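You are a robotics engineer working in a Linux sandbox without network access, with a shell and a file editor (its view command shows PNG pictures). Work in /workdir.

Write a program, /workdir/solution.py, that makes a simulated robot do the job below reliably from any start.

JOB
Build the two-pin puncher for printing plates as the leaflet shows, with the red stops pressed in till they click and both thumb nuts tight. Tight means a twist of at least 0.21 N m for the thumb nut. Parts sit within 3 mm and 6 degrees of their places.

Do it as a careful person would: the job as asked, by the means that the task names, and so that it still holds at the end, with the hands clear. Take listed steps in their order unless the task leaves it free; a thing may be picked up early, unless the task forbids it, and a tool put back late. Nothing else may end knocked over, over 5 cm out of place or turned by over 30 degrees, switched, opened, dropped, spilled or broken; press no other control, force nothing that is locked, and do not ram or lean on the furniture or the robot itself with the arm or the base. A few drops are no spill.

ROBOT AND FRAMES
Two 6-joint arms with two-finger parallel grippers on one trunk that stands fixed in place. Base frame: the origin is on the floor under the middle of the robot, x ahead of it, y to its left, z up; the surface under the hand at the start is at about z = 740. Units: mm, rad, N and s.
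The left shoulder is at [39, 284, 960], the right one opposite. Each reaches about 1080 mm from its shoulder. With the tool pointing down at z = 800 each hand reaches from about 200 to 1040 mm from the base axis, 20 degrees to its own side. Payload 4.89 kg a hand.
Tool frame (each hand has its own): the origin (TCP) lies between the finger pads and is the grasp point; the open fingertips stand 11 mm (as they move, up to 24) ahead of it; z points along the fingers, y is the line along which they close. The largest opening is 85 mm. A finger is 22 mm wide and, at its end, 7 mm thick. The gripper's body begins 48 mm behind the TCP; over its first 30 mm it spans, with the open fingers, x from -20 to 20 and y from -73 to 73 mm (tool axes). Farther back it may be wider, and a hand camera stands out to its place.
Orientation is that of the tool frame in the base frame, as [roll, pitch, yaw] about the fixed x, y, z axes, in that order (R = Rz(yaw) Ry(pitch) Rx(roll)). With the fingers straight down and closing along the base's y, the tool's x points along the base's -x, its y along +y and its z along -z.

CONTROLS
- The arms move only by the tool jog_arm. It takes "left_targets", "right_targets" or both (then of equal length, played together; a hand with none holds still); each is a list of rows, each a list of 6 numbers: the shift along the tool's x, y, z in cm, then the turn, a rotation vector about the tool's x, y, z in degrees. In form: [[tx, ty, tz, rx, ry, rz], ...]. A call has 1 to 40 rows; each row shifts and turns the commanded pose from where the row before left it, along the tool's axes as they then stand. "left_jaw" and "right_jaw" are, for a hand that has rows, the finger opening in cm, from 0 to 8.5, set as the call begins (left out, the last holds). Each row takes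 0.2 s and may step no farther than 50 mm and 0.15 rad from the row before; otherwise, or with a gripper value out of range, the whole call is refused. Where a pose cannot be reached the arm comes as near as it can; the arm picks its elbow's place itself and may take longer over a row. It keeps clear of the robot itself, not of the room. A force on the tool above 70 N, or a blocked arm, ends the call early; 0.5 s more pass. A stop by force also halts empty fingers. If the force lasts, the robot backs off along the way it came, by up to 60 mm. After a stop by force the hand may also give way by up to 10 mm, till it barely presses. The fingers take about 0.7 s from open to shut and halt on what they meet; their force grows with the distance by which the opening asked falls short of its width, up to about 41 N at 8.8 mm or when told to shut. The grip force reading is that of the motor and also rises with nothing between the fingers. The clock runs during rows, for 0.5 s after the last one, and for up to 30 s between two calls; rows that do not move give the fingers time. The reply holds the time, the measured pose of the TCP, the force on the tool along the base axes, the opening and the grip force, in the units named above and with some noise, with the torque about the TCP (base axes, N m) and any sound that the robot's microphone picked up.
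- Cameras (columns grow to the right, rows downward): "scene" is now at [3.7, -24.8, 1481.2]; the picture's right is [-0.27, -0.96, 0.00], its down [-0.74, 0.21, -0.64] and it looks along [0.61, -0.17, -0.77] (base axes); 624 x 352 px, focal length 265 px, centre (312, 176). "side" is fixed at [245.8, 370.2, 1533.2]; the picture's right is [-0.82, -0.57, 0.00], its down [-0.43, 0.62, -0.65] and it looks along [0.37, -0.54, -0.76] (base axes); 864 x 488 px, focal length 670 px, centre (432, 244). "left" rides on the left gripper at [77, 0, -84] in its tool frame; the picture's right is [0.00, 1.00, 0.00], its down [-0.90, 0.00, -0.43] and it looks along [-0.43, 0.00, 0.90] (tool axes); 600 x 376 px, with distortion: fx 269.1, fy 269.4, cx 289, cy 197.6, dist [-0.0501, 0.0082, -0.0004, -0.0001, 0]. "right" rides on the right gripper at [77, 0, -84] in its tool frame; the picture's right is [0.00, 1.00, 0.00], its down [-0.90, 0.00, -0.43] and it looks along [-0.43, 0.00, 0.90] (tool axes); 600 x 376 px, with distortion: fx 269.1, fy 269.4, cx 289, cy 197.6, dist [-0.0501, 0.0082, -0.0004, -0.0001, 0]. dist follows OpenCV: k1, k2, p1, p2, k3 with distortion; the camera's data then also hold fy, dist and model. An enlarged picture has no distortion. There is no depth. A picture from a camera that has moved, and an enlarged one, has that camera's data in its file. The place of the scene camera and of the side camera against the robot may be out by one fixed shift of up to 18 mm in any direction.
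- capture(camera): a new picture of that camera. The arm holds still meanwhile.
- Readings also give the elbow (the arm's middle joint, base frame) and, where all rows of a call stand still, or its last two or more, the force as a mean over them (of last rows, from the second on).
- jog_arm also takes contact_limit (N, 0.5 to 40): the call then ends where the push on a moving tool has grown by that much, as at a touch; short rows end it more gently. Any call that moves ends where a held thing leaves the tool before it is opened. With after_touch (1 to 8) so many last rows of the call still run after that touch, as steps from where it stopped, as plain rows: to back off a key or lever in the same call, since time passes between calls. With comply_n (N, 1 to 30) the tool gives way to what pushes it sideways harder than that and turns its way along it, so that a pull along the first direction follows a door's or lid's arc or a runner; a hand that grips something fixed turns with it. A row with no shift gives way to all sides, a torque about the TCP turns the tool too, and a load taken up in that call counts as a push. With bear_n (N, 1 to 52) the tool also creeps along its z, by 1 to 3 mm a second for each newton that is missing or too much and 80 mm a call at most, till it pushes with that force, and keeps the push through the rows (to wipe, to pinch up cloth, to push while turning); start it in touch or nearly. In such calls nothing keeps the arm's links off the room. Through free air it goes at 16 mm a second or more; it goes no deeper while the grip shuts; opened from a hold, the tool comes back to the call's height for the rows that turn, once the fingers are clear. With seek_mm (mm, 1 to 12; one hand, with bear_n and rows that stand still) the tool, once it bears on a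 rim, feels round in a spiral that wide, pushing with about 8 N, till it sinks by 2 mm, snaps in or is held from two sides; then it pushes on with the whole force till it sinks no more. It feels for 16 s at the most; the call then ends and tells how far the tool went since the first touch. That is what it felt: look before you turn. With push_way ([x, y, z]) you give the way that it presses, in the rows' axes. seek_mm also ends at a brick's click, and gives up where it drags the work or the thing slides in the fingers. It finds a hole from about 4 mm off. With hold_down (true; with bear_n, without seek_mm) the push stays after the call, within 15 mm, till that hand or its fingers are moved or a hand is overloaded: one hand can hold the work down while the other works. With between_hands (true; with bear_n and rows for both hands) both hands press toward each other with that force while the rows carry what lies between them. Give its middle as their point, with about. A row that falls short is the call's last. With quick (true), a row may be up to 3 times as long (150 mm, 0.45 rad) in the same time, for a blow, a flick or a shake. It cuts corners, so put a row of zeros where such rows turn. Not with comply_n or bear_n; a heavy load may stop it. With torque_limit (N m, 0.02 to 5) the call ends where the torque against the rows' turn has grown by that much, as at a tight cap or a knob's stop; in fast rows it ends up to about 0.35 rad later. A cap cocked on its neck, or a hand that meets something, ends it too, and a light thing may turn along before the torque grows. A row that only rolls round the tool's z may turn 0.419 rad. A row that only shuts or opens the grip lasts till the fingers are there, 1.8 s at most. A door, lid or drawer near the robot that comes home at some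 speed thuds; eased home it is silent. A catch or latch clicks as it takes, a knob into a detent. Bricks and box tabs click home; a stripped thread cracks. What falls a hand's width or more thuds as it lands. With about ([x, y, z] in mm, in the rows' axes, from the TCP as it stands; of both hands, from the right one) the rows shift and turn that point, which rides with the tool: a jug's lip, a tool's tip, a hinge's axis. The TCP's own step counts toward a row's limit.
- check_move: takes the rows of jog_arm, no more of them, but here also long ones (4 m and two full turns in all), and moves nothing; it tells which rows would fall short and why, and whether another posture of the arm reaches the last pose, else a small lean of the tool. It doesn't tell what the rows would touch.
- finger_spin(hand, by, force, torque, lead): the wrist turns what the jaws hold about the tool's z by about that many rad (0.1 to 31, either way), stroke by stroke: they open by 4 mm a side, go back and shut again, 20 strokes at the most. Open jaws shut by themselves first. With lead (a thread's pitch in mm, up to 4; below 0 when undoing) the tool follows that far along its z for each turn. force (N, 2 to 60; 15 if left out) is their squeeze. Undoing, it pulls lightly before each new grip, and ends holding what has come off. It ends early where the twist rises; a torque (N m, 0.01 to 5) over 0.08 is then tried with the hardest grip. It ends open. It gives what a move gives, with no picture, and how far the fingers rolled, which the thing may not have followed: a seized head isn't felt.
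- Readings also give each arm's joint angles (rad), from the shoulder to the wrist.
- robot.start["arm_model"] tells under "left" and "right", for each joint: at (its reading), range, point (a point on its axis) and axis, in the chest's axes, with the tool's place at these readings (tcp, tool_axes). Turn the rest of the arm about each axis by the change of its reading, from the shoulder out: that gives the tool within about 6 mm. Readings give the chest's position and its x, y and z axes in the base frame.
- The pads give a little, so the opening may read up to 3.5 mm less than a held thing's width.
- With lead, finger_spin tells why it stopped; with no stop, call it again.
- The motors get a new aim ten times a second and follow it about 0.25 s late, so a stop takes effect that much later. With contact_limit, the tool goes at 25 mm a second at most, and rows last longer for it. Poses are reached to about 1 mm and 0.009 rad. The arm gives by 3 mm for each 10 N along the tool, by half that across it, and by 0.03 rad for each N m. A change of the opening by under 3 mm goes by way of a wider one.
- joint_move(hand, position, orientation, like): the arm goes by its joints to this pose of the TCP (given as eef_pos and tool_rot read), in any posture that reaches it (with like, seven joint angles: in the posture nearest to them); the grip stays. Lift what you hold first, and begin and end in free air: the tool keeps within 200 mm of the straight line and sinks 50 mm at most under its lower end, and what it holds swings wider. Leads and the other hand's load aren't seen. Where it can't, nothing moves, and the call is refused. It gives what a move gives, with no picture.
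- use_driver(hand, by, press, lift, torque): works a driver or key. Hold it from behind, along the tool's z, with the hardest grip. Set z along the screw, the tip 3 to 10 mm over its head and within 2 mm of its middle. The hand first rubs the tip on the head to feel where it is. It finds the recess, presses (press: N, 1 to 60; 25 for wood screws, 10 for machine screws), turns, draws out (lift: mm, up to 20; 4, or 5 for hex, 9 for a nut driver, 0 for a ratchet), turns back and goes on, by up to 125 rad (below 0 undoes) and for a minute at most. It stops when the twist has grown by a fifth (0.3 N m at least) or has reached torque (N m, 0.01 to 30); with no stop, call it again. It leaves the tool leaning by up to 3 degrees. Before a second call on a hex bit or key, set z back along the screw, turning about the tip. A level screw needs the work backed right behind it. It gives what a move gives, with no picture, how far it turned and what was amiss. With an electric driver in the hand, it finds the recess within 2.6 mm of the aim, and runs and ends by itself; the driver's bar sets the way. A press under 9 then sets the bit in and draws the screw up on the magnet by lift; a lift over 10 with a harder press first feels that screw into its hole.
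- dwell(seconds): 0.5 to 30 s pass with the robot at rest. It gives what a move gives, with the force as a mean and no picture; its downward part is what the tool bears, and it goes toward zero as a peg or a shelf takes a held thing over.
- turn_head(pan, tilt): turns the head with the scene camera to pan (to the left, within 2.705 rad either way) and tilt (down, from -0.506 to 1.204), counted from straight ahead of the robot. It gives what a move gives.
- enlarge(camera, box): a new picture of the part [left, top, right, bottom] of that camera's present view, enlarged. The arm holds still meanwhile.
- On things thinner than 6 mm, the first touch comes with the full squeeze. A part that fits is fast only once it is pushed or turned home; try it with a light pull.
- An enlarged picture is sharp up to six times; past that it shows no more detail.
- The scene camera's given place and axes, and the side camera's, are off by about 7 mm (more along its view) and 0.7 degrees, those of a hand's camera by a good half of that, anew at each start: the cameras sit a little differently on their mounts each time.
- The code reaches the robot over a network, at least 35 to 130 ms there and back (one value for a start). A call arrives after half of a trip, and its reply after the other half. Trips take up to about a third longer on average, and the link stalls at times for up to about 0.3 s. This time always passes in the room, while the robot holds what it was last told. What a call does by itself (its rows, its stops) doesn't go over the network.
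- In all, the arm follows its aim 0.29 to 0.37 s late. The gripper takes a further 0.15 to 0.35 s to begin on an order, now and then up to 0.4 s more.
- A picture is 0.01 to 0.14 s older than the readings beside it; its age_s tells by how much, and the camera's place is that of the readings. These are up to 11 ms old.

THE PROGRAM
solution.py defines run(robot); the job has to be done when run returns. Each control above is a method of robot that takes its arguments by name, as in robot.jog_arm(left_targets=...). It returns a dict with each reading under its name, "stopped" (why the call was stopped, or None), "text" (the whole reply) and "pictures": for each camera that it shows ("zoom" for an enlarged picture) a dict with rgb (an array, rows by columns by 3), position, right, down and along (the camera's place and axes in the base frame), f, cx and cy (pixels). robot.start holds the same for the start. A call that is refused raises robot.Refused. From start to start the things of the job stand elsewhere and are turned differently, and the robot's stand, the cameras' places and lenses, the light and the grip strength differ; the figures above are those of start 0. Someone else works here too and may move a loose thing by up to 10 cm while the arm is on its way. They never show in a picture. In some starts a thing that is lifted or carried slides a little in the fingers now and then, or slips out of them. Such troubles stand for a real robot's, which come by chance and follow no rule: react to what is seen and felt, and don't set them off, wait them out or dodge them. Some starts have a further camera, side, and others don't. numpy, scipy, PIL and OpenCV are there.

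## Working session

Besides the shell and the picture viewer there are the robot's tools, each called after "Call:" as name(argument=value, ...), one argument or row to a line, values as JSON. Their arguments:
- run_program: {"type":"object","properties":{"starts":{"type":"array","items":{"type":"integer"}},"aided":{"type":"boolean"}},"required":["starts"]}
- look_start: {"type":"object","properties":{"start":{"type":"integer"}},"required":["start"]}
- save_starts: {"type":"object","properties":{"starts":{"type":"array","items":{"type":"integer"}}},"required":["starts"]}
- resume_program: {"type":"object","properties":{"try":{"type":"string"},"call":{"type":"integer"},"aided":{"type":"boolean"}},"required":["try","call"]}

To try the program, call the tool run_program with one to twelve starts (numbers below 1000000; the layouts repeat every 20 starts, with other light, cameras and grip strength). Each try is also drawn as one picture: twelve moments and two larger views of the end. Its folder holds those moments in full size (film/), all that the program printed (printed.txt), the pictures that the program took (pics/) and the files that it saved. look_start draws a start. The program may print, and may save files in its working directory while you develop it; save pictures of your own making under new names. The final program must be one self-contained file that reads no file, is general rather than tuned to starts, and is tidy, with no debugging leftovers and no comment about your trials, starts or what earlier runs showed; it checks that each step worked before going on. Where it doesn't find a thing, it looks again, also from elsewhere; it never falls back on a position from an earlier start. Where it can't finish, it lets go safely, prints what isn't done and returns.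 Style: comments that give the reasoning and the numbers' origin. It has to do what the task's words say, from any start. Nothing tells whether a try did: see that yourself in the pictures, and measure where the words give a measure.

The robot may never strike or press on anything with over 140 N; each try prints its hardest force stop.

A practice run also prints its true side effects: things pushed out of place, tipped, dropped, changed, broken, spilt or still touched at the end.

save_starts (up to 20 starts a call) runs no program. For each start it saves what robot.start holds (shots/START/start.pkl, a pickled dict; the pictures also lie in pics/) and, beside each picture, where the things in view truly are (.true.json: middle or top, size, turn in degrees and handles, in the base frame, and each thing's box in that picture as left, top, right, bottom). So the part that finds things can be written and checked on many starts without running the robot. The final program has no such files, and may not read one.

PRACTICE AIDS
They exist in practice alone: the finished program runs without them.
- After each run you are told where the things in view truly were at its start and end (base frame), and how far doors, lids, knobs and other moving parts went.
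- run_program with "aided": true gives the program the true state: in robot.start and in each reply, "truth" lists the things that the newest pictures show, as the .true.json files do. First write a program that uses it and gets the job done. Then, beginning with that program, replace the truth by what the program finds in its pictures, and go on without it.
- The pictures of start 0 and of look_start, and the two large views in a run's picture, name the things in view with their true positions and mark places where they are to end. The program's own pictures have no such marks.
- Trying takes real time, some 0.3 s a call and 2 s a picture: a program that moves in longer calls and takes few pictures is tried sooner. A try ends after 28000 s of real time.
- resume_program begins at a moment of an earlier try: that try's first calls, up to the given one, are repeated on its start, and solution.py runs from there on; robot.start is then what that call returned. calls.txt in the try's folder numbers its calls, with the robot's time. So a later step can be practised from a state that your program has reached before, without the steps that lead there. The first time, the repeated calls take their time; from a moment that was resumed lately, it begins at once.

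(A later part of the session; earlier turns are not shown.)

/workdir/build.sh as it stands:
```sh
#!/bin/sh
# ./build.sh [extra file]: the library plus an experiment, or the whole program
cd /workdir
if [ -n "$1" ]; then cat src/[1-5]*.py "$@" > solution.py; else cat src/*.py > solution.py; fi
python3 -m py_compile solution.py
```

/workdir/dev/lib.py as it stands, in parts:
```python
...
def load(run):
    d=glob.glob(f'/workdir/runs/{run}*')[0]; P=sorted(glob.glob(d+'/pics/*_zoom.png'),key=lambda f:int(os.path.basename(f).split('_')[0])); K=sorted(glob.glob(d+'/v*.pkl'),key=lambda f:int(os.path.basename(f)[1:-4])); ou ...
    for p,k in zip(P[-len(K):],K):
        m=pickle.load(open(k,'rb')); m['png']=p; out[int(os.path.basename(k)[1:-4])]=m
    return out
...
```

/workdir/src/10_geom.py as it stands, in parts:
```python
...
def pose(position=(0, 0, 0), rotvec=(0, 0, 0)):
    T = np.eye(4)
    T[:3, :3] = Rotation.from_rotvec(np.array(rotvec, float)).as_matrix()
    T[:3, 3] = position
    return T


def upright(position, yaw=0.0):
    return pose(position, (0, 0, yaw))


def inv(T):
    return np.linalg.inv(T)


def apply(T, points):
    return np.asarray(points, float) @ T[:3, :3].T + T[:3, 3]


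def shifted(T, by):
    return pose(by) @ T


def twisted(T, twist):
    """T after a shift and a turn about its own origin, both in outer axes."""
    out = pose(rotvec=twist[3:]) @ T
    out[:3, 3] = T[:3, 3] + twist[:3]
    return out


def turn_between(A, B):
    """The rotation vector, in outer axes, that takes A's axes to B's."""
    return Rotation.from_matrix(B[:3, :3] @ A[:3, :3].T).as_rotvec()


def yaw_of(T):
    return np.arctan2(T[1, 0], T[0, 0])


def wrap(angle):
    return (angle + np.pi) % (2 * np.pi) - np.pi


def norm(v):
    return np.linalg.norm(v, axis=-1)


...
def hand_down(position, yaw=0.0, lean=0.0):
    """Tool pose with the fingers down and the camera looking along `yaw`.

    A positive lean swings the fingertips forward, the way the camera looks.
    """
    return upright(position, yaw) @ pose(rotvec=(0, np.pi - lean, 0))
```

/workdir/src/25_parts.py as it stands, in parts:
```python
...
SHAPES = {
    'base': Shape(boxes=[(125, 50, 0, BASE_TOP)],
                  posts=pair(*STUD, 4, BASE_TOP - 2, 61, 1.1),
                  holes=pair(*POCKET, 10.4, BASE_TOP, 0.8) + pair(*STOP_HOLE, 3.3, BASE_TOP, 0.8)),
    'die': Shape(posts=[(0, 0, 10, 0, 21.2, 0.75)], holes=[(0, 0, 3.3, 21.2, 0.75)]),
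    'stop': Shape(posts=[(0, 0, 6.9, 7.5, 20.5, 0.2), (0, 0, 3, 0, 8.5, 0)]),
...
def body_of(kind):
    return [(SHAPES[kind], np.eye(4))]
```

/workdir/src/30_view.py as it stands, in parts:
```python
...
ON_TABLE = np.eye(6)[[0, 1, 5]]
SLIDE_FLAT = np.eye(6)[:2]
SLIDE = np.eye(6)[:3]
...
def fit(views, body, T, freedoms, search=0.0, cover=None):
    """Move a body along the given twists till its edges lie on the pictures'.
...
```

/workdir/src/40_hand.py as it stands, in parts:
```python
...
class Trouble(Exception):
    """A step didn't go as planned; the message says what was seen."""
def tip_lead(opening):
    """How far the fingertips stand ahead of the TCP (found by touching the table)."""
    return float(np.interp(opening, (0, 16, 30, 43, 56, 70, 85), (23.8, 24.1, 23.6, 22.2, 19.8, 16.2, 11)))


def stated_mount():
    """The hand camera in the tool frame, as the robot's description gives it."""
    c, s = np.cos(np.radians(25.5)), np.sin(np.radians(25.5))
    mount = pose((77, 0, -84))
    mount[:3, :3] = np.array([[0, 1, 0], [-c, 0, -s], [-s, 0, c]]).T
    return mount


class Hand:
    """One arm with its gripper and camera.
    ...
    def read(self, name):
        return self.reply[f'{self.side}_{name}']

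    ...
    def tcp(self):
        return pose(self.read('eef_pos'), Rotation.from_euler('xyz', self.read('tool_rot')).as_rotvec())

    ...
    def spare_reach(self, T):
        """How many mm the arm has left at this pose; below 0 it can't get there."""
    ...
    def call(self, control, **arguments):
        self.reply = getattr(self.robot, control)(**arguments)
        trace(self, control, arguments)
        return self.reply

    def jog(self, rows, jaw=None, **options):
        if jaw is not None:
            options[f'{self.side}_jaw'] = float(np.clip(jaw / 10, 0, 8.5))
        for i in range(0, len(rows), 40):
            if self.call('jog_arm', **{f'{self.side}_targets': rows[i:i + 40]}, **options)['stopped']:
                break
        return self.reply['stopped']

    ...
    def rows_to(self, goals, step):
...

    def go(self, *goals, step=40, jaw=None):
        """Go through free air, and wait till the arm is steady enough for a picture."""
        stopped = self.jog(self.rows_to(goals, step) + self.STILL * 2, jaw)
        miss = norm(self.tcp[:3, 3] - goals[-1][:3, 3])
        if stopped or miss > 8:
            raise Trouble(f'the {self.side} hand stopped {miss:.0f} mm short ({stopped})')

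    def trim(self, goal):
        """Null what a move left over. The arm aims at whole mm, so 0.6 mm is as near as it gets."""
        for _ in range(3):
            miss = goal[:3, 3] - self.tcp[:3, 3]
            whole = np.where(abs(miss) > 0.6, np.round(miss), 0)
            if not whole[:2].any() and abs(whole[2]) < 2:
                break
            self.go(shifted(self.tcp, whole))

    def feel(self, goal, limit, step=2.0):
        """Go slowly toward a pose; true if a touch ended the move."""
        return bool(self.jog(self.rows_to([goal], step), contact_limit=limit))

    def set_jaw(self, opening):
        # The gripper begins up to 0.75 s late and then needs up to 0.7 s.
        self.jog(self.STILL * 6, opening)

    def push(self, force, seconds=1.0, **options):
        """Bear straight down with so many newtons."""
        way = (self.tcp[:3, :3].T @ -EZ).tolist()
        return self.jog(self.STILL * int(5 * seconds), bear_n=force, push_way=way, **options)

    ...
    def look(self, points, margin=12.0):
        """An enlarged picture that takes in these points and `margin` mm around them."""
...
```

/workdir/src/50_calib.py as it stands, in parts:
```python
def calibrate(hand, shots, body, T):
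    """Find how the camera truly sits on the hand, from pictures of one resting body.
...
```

View /workdir/start0/pics/000_side.png

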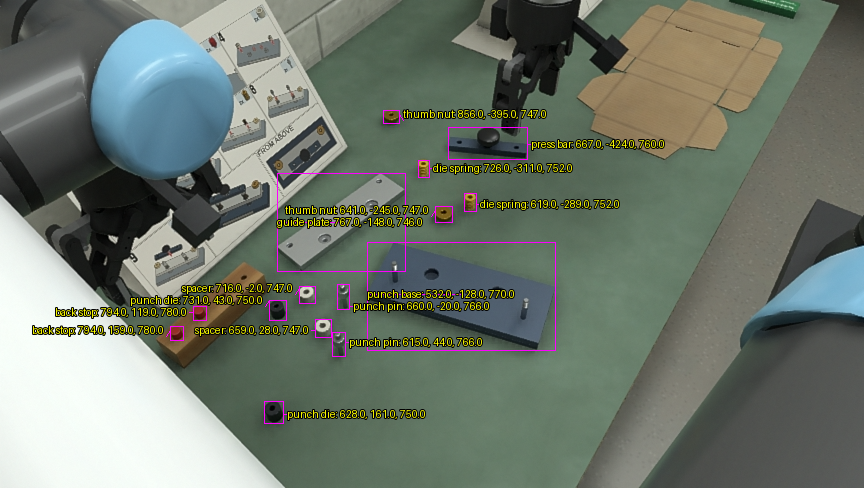

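```bash
cd /workdir && ls runs runs/008_start3 runs/008_start3/pics && cat runs/008_start3/printed.txt | cut -c1-230 | tail -40; ls pics; cat shots/3/pics/*side*.true.json | python3 -c "
import json,sys
d=json.load(sys.stdin)
for t in (d if isinstance(d,list) else d.get('things',d)): print(t)
" | cut -c1-300
```

```text
runs:
002_start0
003_start0
004_start0
005_start3
006_start3
007_start3
008_start3
009_start3

runs/008_start3:
calls.txt
film
film.png
pics
printed.txt
solution.py
v003.pkl
v005.pkl
v007.pkl
v009.pkl
v011.pkl
v013.pkl
v020.pkl
v024.pkl
v025.pkl
v031.pkl
v033.pkl
v038.pkl
v042.pkl
v043.pkl
v050.pkl
v052.pkl
v058.pkl
v062.pkl
v063.pkl

runs/008_start3/pics:
000_left.json
000_left.png
000_right.json
000_right.png
000_scene.json
000_scene.png
000_side.json
000_side.png
004_zoom.json
004_zoom.png
006_zoom.json
006_zoom.png
009_zoom.json
009_zoom.png
011_zoom.json
011_zoom.png
014_zoom.json
014_zoom.png
017_zoom.json
017_zoom.png
026_zoom.json
026_zoom.png
031_zoom.json
031_zoom.png
032_zoom.json
032_zoom.png
039_zoom.json
039_zoom.png
042_zoom.json
042_zoom.png
048_zoom.json
048_zoom.png
053_zoom.json
053_zoom.png
054_zoom.json
054_zoom.png
063_zoom.json
063_zoom.png
066_zoom.json
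066_zoom.png
073_zoom.json
073_zoom.png
078_zoom.json
078_zoom.png
079_zoom.json
079_zoom.png
  #54 t89.9 l jog_arm [('left_targets', 4)] -> [769.9 258.9 823.5] w27.6 g0.0 F[0.6, 0.2, 0.2] M[0.02, 0.02, 0.01]  
  #55 t91.8 l jog_arm [('left_targets', 6), ('contact_limit', 5)] -> [771.2 258.5 803.6] w27.6 g0.1 F[-0.3, 0.3, -0.6] M[0.0, -0.01, -0.01]  
  #56 t93.2 l jog_arm [('left_targets', 4)] -> [770.  259.5 803.5] w27.6 g0.1 F[-1.0, 0.2, 0.2] M[0.02, 0.03, 0.02]  
  #57 t95.6 l jog_arm [('left_targets', 6), ('left_jaw', 0.0)] -> [770.  259.5 803.5] w13.6 g43.5 F[0.1, 0.6, -0.3] M[0.02, 0.01, 0.0]  
  #58 pic
  #59 t97.5 l jog_arm [('left_targets', 6)] -> [769.8 260.7 817.7] w13.6 g44.0 F[0.2, -0.2, -0.4] M[-0.01, 0.01, 0.0]  
  #60 t99.2 l jog_arm [('left_targets', 5)] -> [769.6 260.6 879.6] w13.6 g43.7 F[0.7, -0.2, -0.7] M[-0.01, -0.01, -0.02]  
  #61 t102.2 l jog_arm [('left_targets', 12)] -> [633.8 -61.6 880. ] w13.6 g43.8 F[0.5, 0.9, 0.7] M[-0.01, 0.02, 0.0]  
  #62 pic
INHAND stop [-0.45  0.49  0.33] [-0.    0.18 -0.  ] 0.7923076923076923
  #63 pic
BASE [620.25 -39.72 739.87] -1.5710237691087021 0.8827772768259693
  #64 t104.4 l jog_arm [('left_targets', 6)] -> [636.1 -61.4 794.9] w13.6 g43.9 F[0.7, 0.3, 0.0] M[0.0, 0.01, 0.0]  
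  #65 t105.8 l jog_arm [('left_targets', 4)] -> [634.1 -62.5 796.2] w13.6 g43.7 F[-0.1, -0.3, 0.5] M[0.02, -0.03, 0.0]  
  #66 t107.3 l jog_arm [('left_targets', 4)] -> [632.9 -61.4 797.3] w13.6 g44.3 F[0.6, 0.0, -0.2] M[-0.01, -0.02, -0.02]  
  #67 t108.7 l jog_arm [('left_targets', 4)] -> [634.  -61.7 796.3] w13.6 g44.4 F[0.3, 0.3, -0.3] M[-0.01, -0.01, -0.02]  
  #68 t111.1 l jog_arm [('left_targets', 9), ('contact_limit', 8)] -> [634.1 -62.  785.7] w13.6 g43.8 F[0.5, -1.0, 0.3] M[0.02, 0.0, 0.0] {'heard': 'snap', 'stopped in row 9 (left hand)': "the force on the tool changed by as much 
DEPTH stop [-0.1  -0.65 -0.17]
  #69 t113.7 l jog_arm [('left_targets', 10), ('bear_n', 15)] -> [634.1 -62.  785.6] w13.6 g43.8 F[-3.7, 3.4, 14.6] M[0.09, 0.11, 0.02]  
DEPTH stop [-0.1  -0.65 -0.27]
  #70 t116.3 l jog_arm [('left_targets', 10), ('bear_n', 25)] -> [634.  -62.  785.6] w13.6 g43.5 F[-7.0, 3.7, 25.0] M[0.16, 0.15, 0.02]  
DEPTH stop [-0.2  -0.65 -0.27]
  #71 t119.0 l jog_arm [('left_targets', 10), ('bear_n', 40)] -> [634.2 -62.  784.1] w13.6 g44.1 F[-9.9, 7.2, 39.1] M[0.23, 0.24, -0.01]  
DEPTH stop [ 0.   -0.65 -1.77]
  #72 t122.1 l jog_arm [('left_targets', 6), ('left_jaw', 2.4)] -> [634.7 -62.  784.2] w24.5 g0.1 F[-0.1, -0.2, 0.8] M[0.0, 0.02, -0.02] {'heard': 'pop'} ['heard: pop']
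  #73 t123.9 l jog_arm [('left_targets', 6)] -> [635.  -62.1 873.9] w24.5 g0.1 F[0.0, -0.1, -0.7] M[-0.01, 0.01, -0.01]  
Traceback (most recent call last):
  File "solution.py", line 637, in run
    place(h,kind,L,seat,0,rise)
    ~~~~~^^^^^^^^^^^^^^^^^^^^^^
  File "solution.py", line 623, in place
    h.set_jaw(w+10); h.go(shifted(h.tcp,(0,0,110)))
                     ~~~~^^^^^^^^^^^^^^^^^^^^^^^^^^
  File "solution.py", line 474, in go
    raise Trouble(f'the {self.side} hand stopped {miss:.0f} mm short ({stopped})')
<run_path>.Trouble: the left hand stopped 20 mm short (None)
a.png
b.png
c.png
d.png
ov0.png
ov12.png
ov18.png
ov6.png
{'name': 'punch base', 'centre': [620.0, -40.0, 770.0], 'size': [250.0, 100.0, 61.0], 'yaw': -90.0, 'tilt': 0, 'foot_top_z': [740.0, 801.0], 'box': [351, 234, 497, 375]}
{'name': 'guide plate', 'centre': [789.0, -10.0, 746.0], 'size': [220.0, 56.0, 13.0], 'yaw': 92.0, 'tilt': 0, 'foot_top_z': [740.0, 753.0], 'box': [452, 214, 564, 307]}
{'name': 'punch die', 'centre': [669.0, 226.0, 750.0], 'size': [20.0, 19.0, 21.0], 'yaw': 173.0, 'tilt': 0, 'foot_top_z': [740.0, 761.0], 'box': [365, 194, 377, 210]}
{'name': 'spacer', 'centre': [600.0, 203.0, 747.0], 'size': [21.0, 20.0, 15.0], 'yaw': 41.0, 'tilt': 0, 'foot_top_z': [740.0, 755.0], 'box': [333, 214, 346, 228]}
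{'name': 'die spring', 'centre': [506.0, -56.0, 752.0], 'size': [18.0, 17.0, 24.0], 'yaw': 179.0, 'tilt': 0, 'foot_top_z': [740.0, 764.0], 'box': [343, 324, 357, 345]}
{'name': 'punch pin', 'centre': [415.0, 177.0, 766.0], 'size': [16.0, 16.0, 52.0], 'yaw': 162.0, 'tilt': 0, 'foot_top_z': [740.0, 792.0], 'box': [226, 239, 238, 268]}
{'name': 'punch die', 'centre': [645.0, 121.0, 750.0], 'size': [20.0, 19.0, 21.0], 'yaw': -12.0, 'tilt': 0, 'foot_top_z': [740.0, 761.0], 'box': [379, 229, 392, 246]}
{'name': 'spacer', 'centre': [682.0, 267.0, 747.0], 'size': [21.0, 20.0, 15.0], 'yaw': 151.0, 'tilt': 0, 'foot_top_z': [740.0, 755.0], 'box': [361, 184, 373, 197]}
{'name': 'die spring', 'centre': [532.0, -182.0, 752.0], 'size': [18.0, 17.0, 24.0], 'yaw': 96.0, 'tilt': 0, 'foot_top_z': [740.0, 764.0], 'box': [403, 379, 418, 402]}
{'name': 'punch pin', 'centre': [701.0, 6.0, 766.0], 'size': [16.0, 16.0, 52.0], 'yaw': 136.0, 'tilt': 0, 'foot_top_z': [740.0, 792.0], 'box': [446, 243, 457, 273]}
{'name': 'press bar', 'centre': [806.0, -315.0, 760.0], 'size': [136.0, 40.0, 40.0], 'yaw': 81.0, 'tilt': 0, 'foot_top_z': [740.0, 780.0], 'box': [614, 341, 695, 431]}
{'name': 'back stop', 'centre': [770.0, 259.0, 780.0], 'size': [14.0, 14.0, 21.0], 'yaw': 96.0, 'tilt': 0, 'foot_top_z': [770.0, 791.0], 'box': [409, 158, 417, 168]}
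{'name': 'thumb nut', 'centre': [724.0, -249.0, 747.0], 'size': [28.0, 27.0, 14.0], 'yaw': -157.0, 'tilt': 0, 'foot_top_z': [740.0, 754.0], 'box': [557, 361, 580, 382]}
{'name': 'back stop', 'centre': [774.0, 219.0, 780.0], 'size': [14.0, 14.0, 21.0], 'yaw': 96.0, 'tilt': 0, 'foot_top_z': [770.0, 791.0]}
{'name': 'thumb nut', 'centre': [608.0, -224.0, 747.0], 'size': [28.0, 27.0, 14.0], 'yaw': 144.0, 'tilt': 0, 'foot_top_z': [740.0, 754.0], 'box': [470, 381, 493, 403]}
{'name': 'red roller', 'centre': [680.0, 360.0, 767.0], 'size': [222.0, 36.0, 36.0], 'yaw': 0.0, 'tilt': 0, 'foot_top_z': [749.0, 785.0], 'box': [286, 141, 401, 180]}
```

```bash
cd /workdir && cat > dev/reach2.py <<'EOF'
exec(open('/workdir/dev/lib.py').read())
import json
NAMES={'punch base':'base','punch die':'die','back stop':'stop','spacer':'spacer','guide plate':'plate','thumb nut':'nut','die spring':'spring','punch pin':'pin','press bar':'bar'}
class R: pass
def truth(s):
    out={}
    for f in glob.glob(f'/workdir/shots/{s}/pics/*.true.json'):
        for t in json.load(open(f)): out[(t['name'],tuple(t['centre']))]=t
    return list(out.values())
if __name__=='__main__':
  for s in range(20):
    r=R(); r.start=pickle.load(open(f'/workdir/shots/{s}/start.pkl','rb'))
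    H=[Hand(r,x) for x in('left','right')]
    tr=truth(s); b=[t for t in tr if t['name']=='punch base'][0]; B=upright((*b['centre'][:2],740),np.radians(b['yaw']))
    sp=lambda p,z:[int(h.spare_reach(hand_down((p[0],p[1],z),0))) for h in H]
    studs=[sp(apply(B,[k*95,17,0]),900) for k in(1,-1)]
    line=f'{s} n={sum(t["name"] in NAMES for t in tr)} studs {studs} tilt {set(t["tilt"] for t in tr if t["name"] in NAMES)}'
    ok=[min(studs[0][i],studs[1][i])>10 for i in(0,1)]
    for t in tr:
        if t['name'] in NAMES and t['name']!='punch base':
            a=sp(t['centre'],t['foot_top_z'][1]+40)
            if not any(ok[i] and a[i]>15 for i in(0,1)): line+=f'\n     {NAMES[t["name"]]} {t["centre"]} yaw {t["yaw"]} {a}'
    print(line)
EOF
python3 dev/reach2.py
```

```text
Traceback (most recent call last):
  File "/workdir/dev/reach2.py", line 14, in <module>
    tr=truth(s); b=[t for t in tr if t['name']=='punch base'][0]; B=upright((*b['centre'][:2],740),np.radians(b['yaw']))
  File "/workdir/dev/reach2.py", line 8, in truth
    for t in json.load(open(f)): out[(t['name'],tuple(t['centre']))]=t
                                      ~^^^^^^^^
TypeError: string indices must be integers, not 'str'
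```

```bash
cd /workdir && sed -i "s/for t in json.load(open(f)): /for t in json.load(open(f))['things']: /" dev/reach2.py && python3 dev/reach2.py; python3 -c "
import json;d=json.load(open('/workdir/shots/3/pics/000_scene.true.json'));print(d.keys());print([(t['name'],t['centre'],t['size'],t['yaw']) for t in d['things'][14:]])"
```

```text
0 n=15 studs [[148, 250], [230, 421]] tilt {0}
1 n=15 studs [[209, 225], [271, 400]] tilt {0}
2 n=15 studs [[244, 408], [242, 227]] tilt {0}
3 n=15 studs [[103, 257], [219, 156]] tilt {0}
4 n=15 studs [[8, 577], [-100, 415]] tilt {0}
     die [811.0, 143.0, 750.0] yaw -94.0 [122, -16]
5 n=15 studs [[384, 238], [286, 66]] tilt {0}
6 n=15 studs [[99, 191], [200, 87]] tilt {0}
7 n=15 studs [[282, 189], [136, 264]] tilt {0}
8 n=15 studs [[89, 125], [176, 17]] tilt {0}
9 n=15 studs [[32, 293], [162, 213]] tilt {0}
10 n=15 studs [[102, 320], [230, 224]] tilt {0}
11 n=15 studs [[69, 277], [192, 186]] tilt {0}
12 n=15 studs [[69, 276], [192, 186]] tilt {0}
13 n=15 studs [[-4, 323], [96, 221]] tilt {0}
     pin [881.0, 284.0, 766.0] yaw 20.0 [86, -162]
     pin [654.0, 275.0, 766.0] yaw 34.0 [307, 4]
     stop [788.0, 348.0, 780.0] yaw 93.0 [187, -139]
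     stop [790.0, 308.0, 780.0] yaw 93.0 [180, -112]
14 n=15 studs [[-78, 334], [97, 454]] tilt {0}
     spacer [886.0, 84.0, 747.0] yaw 107.0 [31, -44]
     stop [823.0, 131.0, 780.0] yaw 81.0 [103, -22]
     stop [817.0, 91.0, 780.0] yaw 81.0 [93, 5]
15 n=15 studs [[299, 203], [150, 277]] tilt {0}
16 n=15 studs [[200, 351], [224, 521]] tilt {0}
17 n=15 studs [[10, 229], [149, 173]] tilt {0}
     die [690.0, 249.0, 750.0] yaw -151.0 [271, 3]
     spacer [932.0, 204.0, 747.0] yaw 105.0 [25, -149]
     pin [756.0, 244.0, 766.0] yaw -104.0 [201, -43]
     stop [876.0, 175.0, 780.0] yaw 93.0 [67, -90]
     stop [878.0, 135.0, 780.0] yaw 93.0 [52, -69]
18 n=15 studs [[193, 445], [61, 296]] tilt {0}
19 n=15 studs [[216, 294], [389, 344]] tilt {0}
dict_keys(['time_s', 'things'])
[('thumb nut', [608.0, -224.0, 747.0], [28.0, 27.0, 14.0], 144.0), ('red roller', [680.0, 360.0, 767.0], [222.0, 36.0, 36.0], 0.0)]
```

```bash
cd /workdir && python3 - <<'EOF'
import re
s=open('src/40_hand.py').read()
old=s[s.index("    def go(self"):s.index("    def feel(self")]
new='''    def go(self, *goals, step=40, jaw=None):
        """Go through free air, and wait till the arm is steady enough for a picture."""
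        stopped = self.jog(self.rows_to(goals, step) + self.STILL * 2, jaw)
        # The first move after a push falls short by what the tool crept.
        if not stopped and norm(self.tcp[:3, 3] - goals[-1][:3, 3]) > 4:
            stopped = self.jog(self.rows_to(goals[-1:], step) + self.STILL * 2)
        miss = norm(self.tcp[:3, 3] - goals[-1][:3, 3])
        if stopped or miss > 8:
            raise Trouble(f'the {self.side} hand stopped {miss:.0f} mm short ({stopped})')

    def trim(self, goal, points=((0, 0, 0),)):
        """Null the 1 to 2 mm that a move leaves over, at these points of the tool."""
        for _ in range(5):
            misses = apply(goal, points) - apply(self.tcp, points)
            if norm(misses[:, :2]).max() < 0.6 and abs(misses[:, 2]).max() < 2:
                break
            turn = turn_between(self.tcp, goal) if np.ptp(misses, axis=0).max() > 0.6 else np.zeros(3)
            T = twisted(self.tcp, np.r_[0, 0, 0, turn])
            self.go(shifted(T, (apply(goal, points) - apply(T, points)).mean(0)))

'''
open('src/40_hand.py','w').write(s.replace(old,new))
EOF
cat > dev/m3.py <<'EOF'

NAMES={'punch base':'base','punch die':'die','back stop':'stop','spacer':'spacer','guide plate':'plate','thumb nut':'nut','die spring':'spring','punch pin':'pin','press bar':'bar'}
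GRIP={'die':(20,12.7),'stop':(14,10.5),'spacer':(21,3),'plate':(56,2.5),'nut':(28,4),'spring':(17.6,7),'pin':(16,32),'bar':(40,22)}
def run(robot):
    H={s:Hand(robot,s) for s in('left','right')}
    parts={}
    for t in robot.start['truth']:
        if t['name'] in NAMES: parts.setdefault(NAMES[t['name']],[]).append(upright((*t['centre'][:2],t['foot_top_z'][0]),np.radians(t['yaw'])))
    B=parts['base'][0]
    def sync():
        r=max((h.reply for h in H.values()),key=lambda r:r['t'])
        for h in H.values(): h.reply=r
    def park(h): h.go(shifted(h.tcp,(0,0,max(0,950-h.tcp[2,3]))),hand_down((350,620*h.outward,1050))); sync()
    cur=[None]
    def use(s):
        sync()
        if cur[0]==s: return H[s]
        park(H['left' if s=='right' else 'right']); cur[0]=s; h=H[s]
        if not h.calibrated:
            nonlocal B
            shots=[]; mid=apply(B,[0,0,20])
            for yaw,lean,dist,off in [(0,-0.3,300,(0,0)),(-1.5,0,280,(0,60)),(0.4,0.25,300,(0,-70)),(1.5,0,270,(30,50)),(1.3,-0.3,330,(0,-60))]:
                T=hand_down((0,0,0),yaw,lean); C=T@h.mount
                T[:3,3]=mid-apply(C,[off[1],-off[0],dist])
                h.go(T); shots.append((h.look(apply(B,[[x,y,20] for x in(-125,125) for y in(-50,50)])),h.tcp))
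            B,e=calibrate(h,shots,body_of('base'),B); h.calibrated=True
            D=inv(stated_mount())@h.mount
            print('CAL',s,B[:3,3],yaw_of(B),np.array(e),D[:3,3],1000*Rotation.from_matrix(D[:3,:3]).as_rotvec(),h.lens)
        return h
    built=[(SHAPES['base'],np.eye(4))]
    def inhand(h,kind,T,v):
        R=h.tcp[:3,:3]; fr=[np.r_[R[:,0],0,0,0],np.r_[R[:,1],0,0,0],np.r_[R[:,2],0,0,0],np.r_[0,0,0,R[:,1]]]
        if kind in('plate','bar'): fr+=[np.r_[0,0,0,R[:,0]],np.r_[0,0,0,R[:,2]]]
        T1,sc=fit([v],body_of(kind),T,np.array(fr),3)
        return inv(h.tcp)@T1,sc
    def corners(kind,T):
        S=SHAPES[kind]; hx,hy=S.boxes[0][:2] if S.boxes else (S.radius,S.radius)
        return apply(T,[[x,y,z] for x in(-hx,hx) for y in(-hy,hy) for z in(0,S.height)])
    def pick(h,kind,T,yaw):
        w,tip=GRIP[kind]; S=SHAPES[kind]; fr=ON_TABLE if kind in('plate','bar') else SLIDE_FLAT
        h.go(shifted(h.tcp,(0,0,max(0,900-h.tcp[2,3]))),hand_down(T[:3,3]+[0,0,S.height+115],yaw),jaw=min(w+14,85))
        v=h.look(corners(kind,T),12)
        T1,sc=fit([v],body_of(kind),T,fr,5); print('FIT',kind,T1[:3,3],sc); 
        if kind in('plate','bar'): yaw+=wrap(yaw_of(T1)-yaw_of(T))
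        T=T1
        G=hand_down(T[:3,3]+[0,0,tip+tip_lead(w)],yaw)
        h.go(shifted(G,(0,0,S.height-tip+8)))
        h.feel(G,5,4); h.trim(G)
        h.set_jaw(0)
        v=h.look(corners(kind,T),8)
        T1,sc=fit([v],body_of(kind),T,fr,3); L=inv(h.tcp)@T1
        ref,sc2=inhand(h,kind,T1,v)
        print('GRIP',kind,T1[:3,3]-T[:3,3],L[:3,3],sc,'free',ref[:3,3]-L[:3,3],np.degrees(turn_between(L,ref)),sc2)
        h.go(shifted(h.tcp,(0,0,12)),step=4); h.go(shifted(h.tcp,(0,0,900-h.tcp[2,3])))
        return L,ref
    def place(h,kind,i,L,ref,seat,yaw,rise):
        nonlocal B
        w,tip=GRIP[kind]; S=SHAPES[kind]
        def goal():
            G=B@seat
            if kind not in('plate','bar'): G=upright(G[:3,3],yaw+yaw_of(hand_down((0,0,0))@L))
            return G@inv(L)
        if kind=='bar' and abs(h.yaw(goal()))>np.pi/2+0.1: seat=seat@upright((0,0,0),np.pi)
        h.go(shifted(goal(),(0,0,max(900-goal()[2,3],rise+40))))
        T=h.tcp@L
        v=h.look(corners(kind,T),8)
        now,sc=inhand(h,kind,T,v)
        print('INHAND',kind,now[:3,3]-ref[:3,3],np.degrees(turn_between(ref,now)),sc)
        v=h.look(apply(B,[[x,y,20] for x in(-125,125) for y in(-50,50)]))
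        B1,sc=fit([v],built,B,ON_TABLE,4,lambda v:[(S,T)]); print('BASE',B1[:3,3],yaw_of(B1),sc); B=B1
        pts=apply(L,{'plate':[(95,16,0),(-95,16,0)],'bar':[(50,0,0),(-50,0,0)]}.get(kind,[(0,0,0)]))
        G=goal(); h.go(shifted(G,(0,0,rise+4))); h.trim(shifted(G,(0,0,rise+4)),pts)
        def depth(tag): print('DEPTH',tag,kind,(apply(h.tcp,pts)-apply(G,pts)).tolist().__repr__()[:0],(apply(h.tcp,pts)-apply(G,pts)).ravel())
        h.feel(shifted(G,(0,0,-4)),4 if kind in('spring','pin','bar','nut') else 8); depth('feel')
        if h.tcp[2,3]-G[2,3]>2.5 and kind not in('nut',): h.push(10,seek_mm=3); depth('seek')
        if kind=='die' and i==0:
            h.push(15,2); depth('push'); h.set_jaw(w+10); h.go(shifted(h.tcp,(0,0,3))); depth('up')
        if kind=='stop' and i==0:
            h.feel(shifted(h.tcp,(0,0,4)),3,1); depth('pull'); h.jog(h.STILL*3); h.feel(shifted(h.tcp,(0,0,-4)),2,1); depth('back')
        if kind=='nut':
            for k in range(4):
                r=h.call('finger_spin',hand=h.side,by=31,force=30,torque=0.3,lead=1.25); depth('spin'); print(r['text'])
                if k==1: break
        h.set_jaw(w+10); h.go(shifted(h.tcp,(0,0,20)),step=10); h.go(shifted(h.tcp,(0,0,70)))
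        T=B@seat; v=h.look(corners(kind,T),12)
        T1,sc=fit([v],body_of(kind),T,SLIDE,3,lambda v:[(s,B@l) for s,l in built[1:]]); print('PLACED',kind,(inv(T)@T1)[:3,3],sc)
        built.append((S,seat))
    plan=[('die',i,pose((k*50,-12,9.2)),10.8) for i,k in enumerate((1,-1))]+[('stop',i,pose((k*22,14,12.5)),7.5) for i,k in enumerate((1,-1))]+[('spacer',i,pose((k*95,17,20)),41) for i,k in enumerate((1,-1))]
    plan+=[('plate',0,pose((0,1,35)),26)]+[('nut',i,pose((k*95,17,48)),13) for i,k in enumerate((1,-1))]+[('spring',i,pose((k*50,-12,44)),4) for i,k in enumerate((1,-1))]+[('pin',i,pose((k*50,-12,37.4)),30.3) for i,k in enumerate((1,-1))]+[('bar',0,pose((0,-12,80.4)),9)]
    for kind,i,seat,rise in plan:
        T=parts[kind][i]; print('=====',kind,i)
        h=use('left' if kind in('die','stop','spacer','pin') else 'right')
        yaw=0
        if kind=='plate': yaw=wrap(yaw_of(T))
        if kind=='bar': yaw=wrap(2*(yaw_of(T)+np.pi/2))/2; T=upright(T[:3,3],yaw-np.pi/2)
        L,ref=pick(h,kind,T,yaw)
        place(h,kind,i,L,ref,seat,0,rise)
    park(h)
EOF
./build.sh dev/m3.py
```

```text
(no output)
```

Call:
run_program(
  starts=[3],
  aided=true,
)

```text
start 3: the program crashed; ended at 276 s after 166 calls; force stops 0; side effects: pp guide is still touched; picture: runs/010_start3/film.png
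truly, at the start (base frame, mm): punch base middle [620.0, -40.0, 770.0], turned -90.0 degrees; guide plate middle [789.0, -10.0, 746.0], turned 92.0 degrees; punch die middle [669.0, 226.0, 750.0], turned 173.0 degrees; spacer middle [600.0, 203.0, 747.0], turned 41.0 degrees; die spring middle [506.0, -56.0, 752.0], turned 179.0 degrees; punch pin middle [415.0, 177.0, 766.0], turned 162.0 degrees; punch die middle [645.0, 121.0, 750.0], turned -12.0 degrees; spacer middle [682.0, 267.0, 747.0], turned 151.0 degrees; die spring middle [532.0, -182.0, 752.0], turned 96.0 degrees; punch pin middle [701.0, 6.0, 766.0], turned 136.0 degrees; press bar middle [806.0, -315.0, 760.0], turned 81.0 degrees; back stop middle [770.0, 259.0, 780.0], turned 96.0 degrees; thumb nut middle [724.0, -249.0, 747.0], turned -157.0 degrees; back stop middle [774.0, 219.0, 780.0], turned 96.0 degrees; thumb nut middle [608.0, -224.0, 747.0], turned 144.0 degrees; red roller middle [680.0, 360.0, 767.0], turned 0.0 degrees
truly, at the end (base frame, mm): punch base middle [620.0, -40.0, 770.0], turned -90.0 degrees; guide plate middle [782.0, -108.0, 746.0], turned 85.0 degrees; punch die middle [608.0, -90.0, 760.0], turned 174.0 degrees; spacer middle [637.0, -135.0, 767.0], turned 41.0 degrees; die spring middle [506.0, -56.0, 752.0], turned 179.0 degrees; punch pin middle [415.0, 177.0, 766.0], turned 162.0 degrees; punch die middle [608.0, 10.0, 760.0], turned -12.0 degrees; spacer middle [637.0, 56.0, 767.0], turned 150.0 degrees; die spring middle [532.0, -182.0, 752.0], turned 96.0 degrees; punch pin middle [701.0, 6.0, 766.0], turned 136.0 degrees; press bar middle [806.0, -315.0, 760.0], turned 81.0 degrees; back stop middle [634.0, -62.0, 763.0], turned 96.0 degrees; thumb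 nut middle [724.0, -249.0, 747.0], turned -157.0 degrees; back stop middle [634.0, -18.0, 763.0], turned 96.0 degrees; thumb nut middle [608.0, -224.0, 747.0], turned 144.0 degrees; punch leaflet middle [974.0, -32.0, 873.0], turned -89.0 degrees
truly, parts that move: brown box left lid wing turns from 90 (shut) to 0 (open) degrees: 0 at the start, 0 to 0 on the way, 0 at the end
7.56  -9.83 740.  ] 0.6557971014492754
  #159 t266.3 r jog_arm [('right_targets', 6)] -> [785.4  -9.3 778.5] w70.2 g0.1 F[-0.8, 0.0, 0.0] M[-0.05, 0.02, 0.0]  
  #160 t268.0 r jog_arm [('right_targets', 6), ('contact_limit', 5)] -> [787.4  -9.  769.1] w70.2 g0.2 F[1.8, -0.3, 1.2] M[0.01, 0.02, -0.01] {'stopped in row 6 (right hand)': "the force on the tool changed by as much as was asked; the commanded pose now lies on the row's line, as far along as the tool got"} ["stopped in row 6 (right hand): the force on the tool changed by as much as was asked; the commanded pose now lies on the row's line, as far along as t"]
  #161 t269.5 r jog_arm [('right_targets', 4)] -> [787.3  -9.3 768. ] w71.2 g4.9 F[-2.3, -1.0, 11.0] M[-0.03, 0.51, -0.05]  
  #162 t270.9 r jog_arm [('right_targets', 4)] -> [786.6  -8.9 767.2] w72.8 g9.4 F[-6.6, 0.8, 21.2] M[-0.08, 0.93, -0.06]  
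  #163 t272.3 r jog_arm [('right_targets', 4)] -> [787.4  -9.1 766.4] w73.6 g13.9 F[-7.9, 1.7, 28.3] M[-0.13, 1.25, -0.03]  
  #164 t273.8 r jog_arm [('right_targets', 4)] -> [791.1 -11.3 755.6] w73.9 g5.9 F[-0.1, 0.0, 14.0] M[-0.05, -0.27, -0.05]  
  #165 t275.2 r jog_arm [('right_targets', 4)] -> [787.3 -11.1 756.6] w72.8 g2.6 F[2.0, -1.8, 5.5] M[-0.04, -0.07, 0.02]  
  #166 t276.3 r jog_arm [('right_targets', 4)] -> [786.1  -9.2 760.3] w72.2 g1.0 F[0.6, 0.9, 2.3] M[0.01, 0.02, -0.01] {'stopped in row 3 (right hand)': 'the held thing left the tool; the commanded pose is now the measured one'} ['stopped in row 3 (right hand): the held thing left the tool; the commanded pose is now the measured one']
Traceback (most recent call last):
  File "solution.py", line 657, in run
    L,ref=pick(h,kind,T,yaw)
          ~~~~^^^^^^^^^^^^^^
  File "solution.py", line 609, in pick
    h.feel(G,5,4); h.trim(G)
                   ~~~~~~^^^
  File "solution.py", line 487, in trim
    self.go(shifted(T, (apply(goal, points) - apply(T, points)).mean(0)))
    ~~~~~~~^^^^^^^^^^^^^^^^^^^^^^^^^^^^^^^^^^^^^^^^^^^^^^^^^^^^^^^^^^^^^^
  File "solution.py", line 477, in go
    raise Trouble(f'the {self.side} hand stopped {miss:.0f} mm short ({stopped})')
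<run_path>.Trouble: the right hand stopped 3 mm short (stopped in row 3 (right hand): the held thing left the tool; the commanded pose is now the measured one)
```

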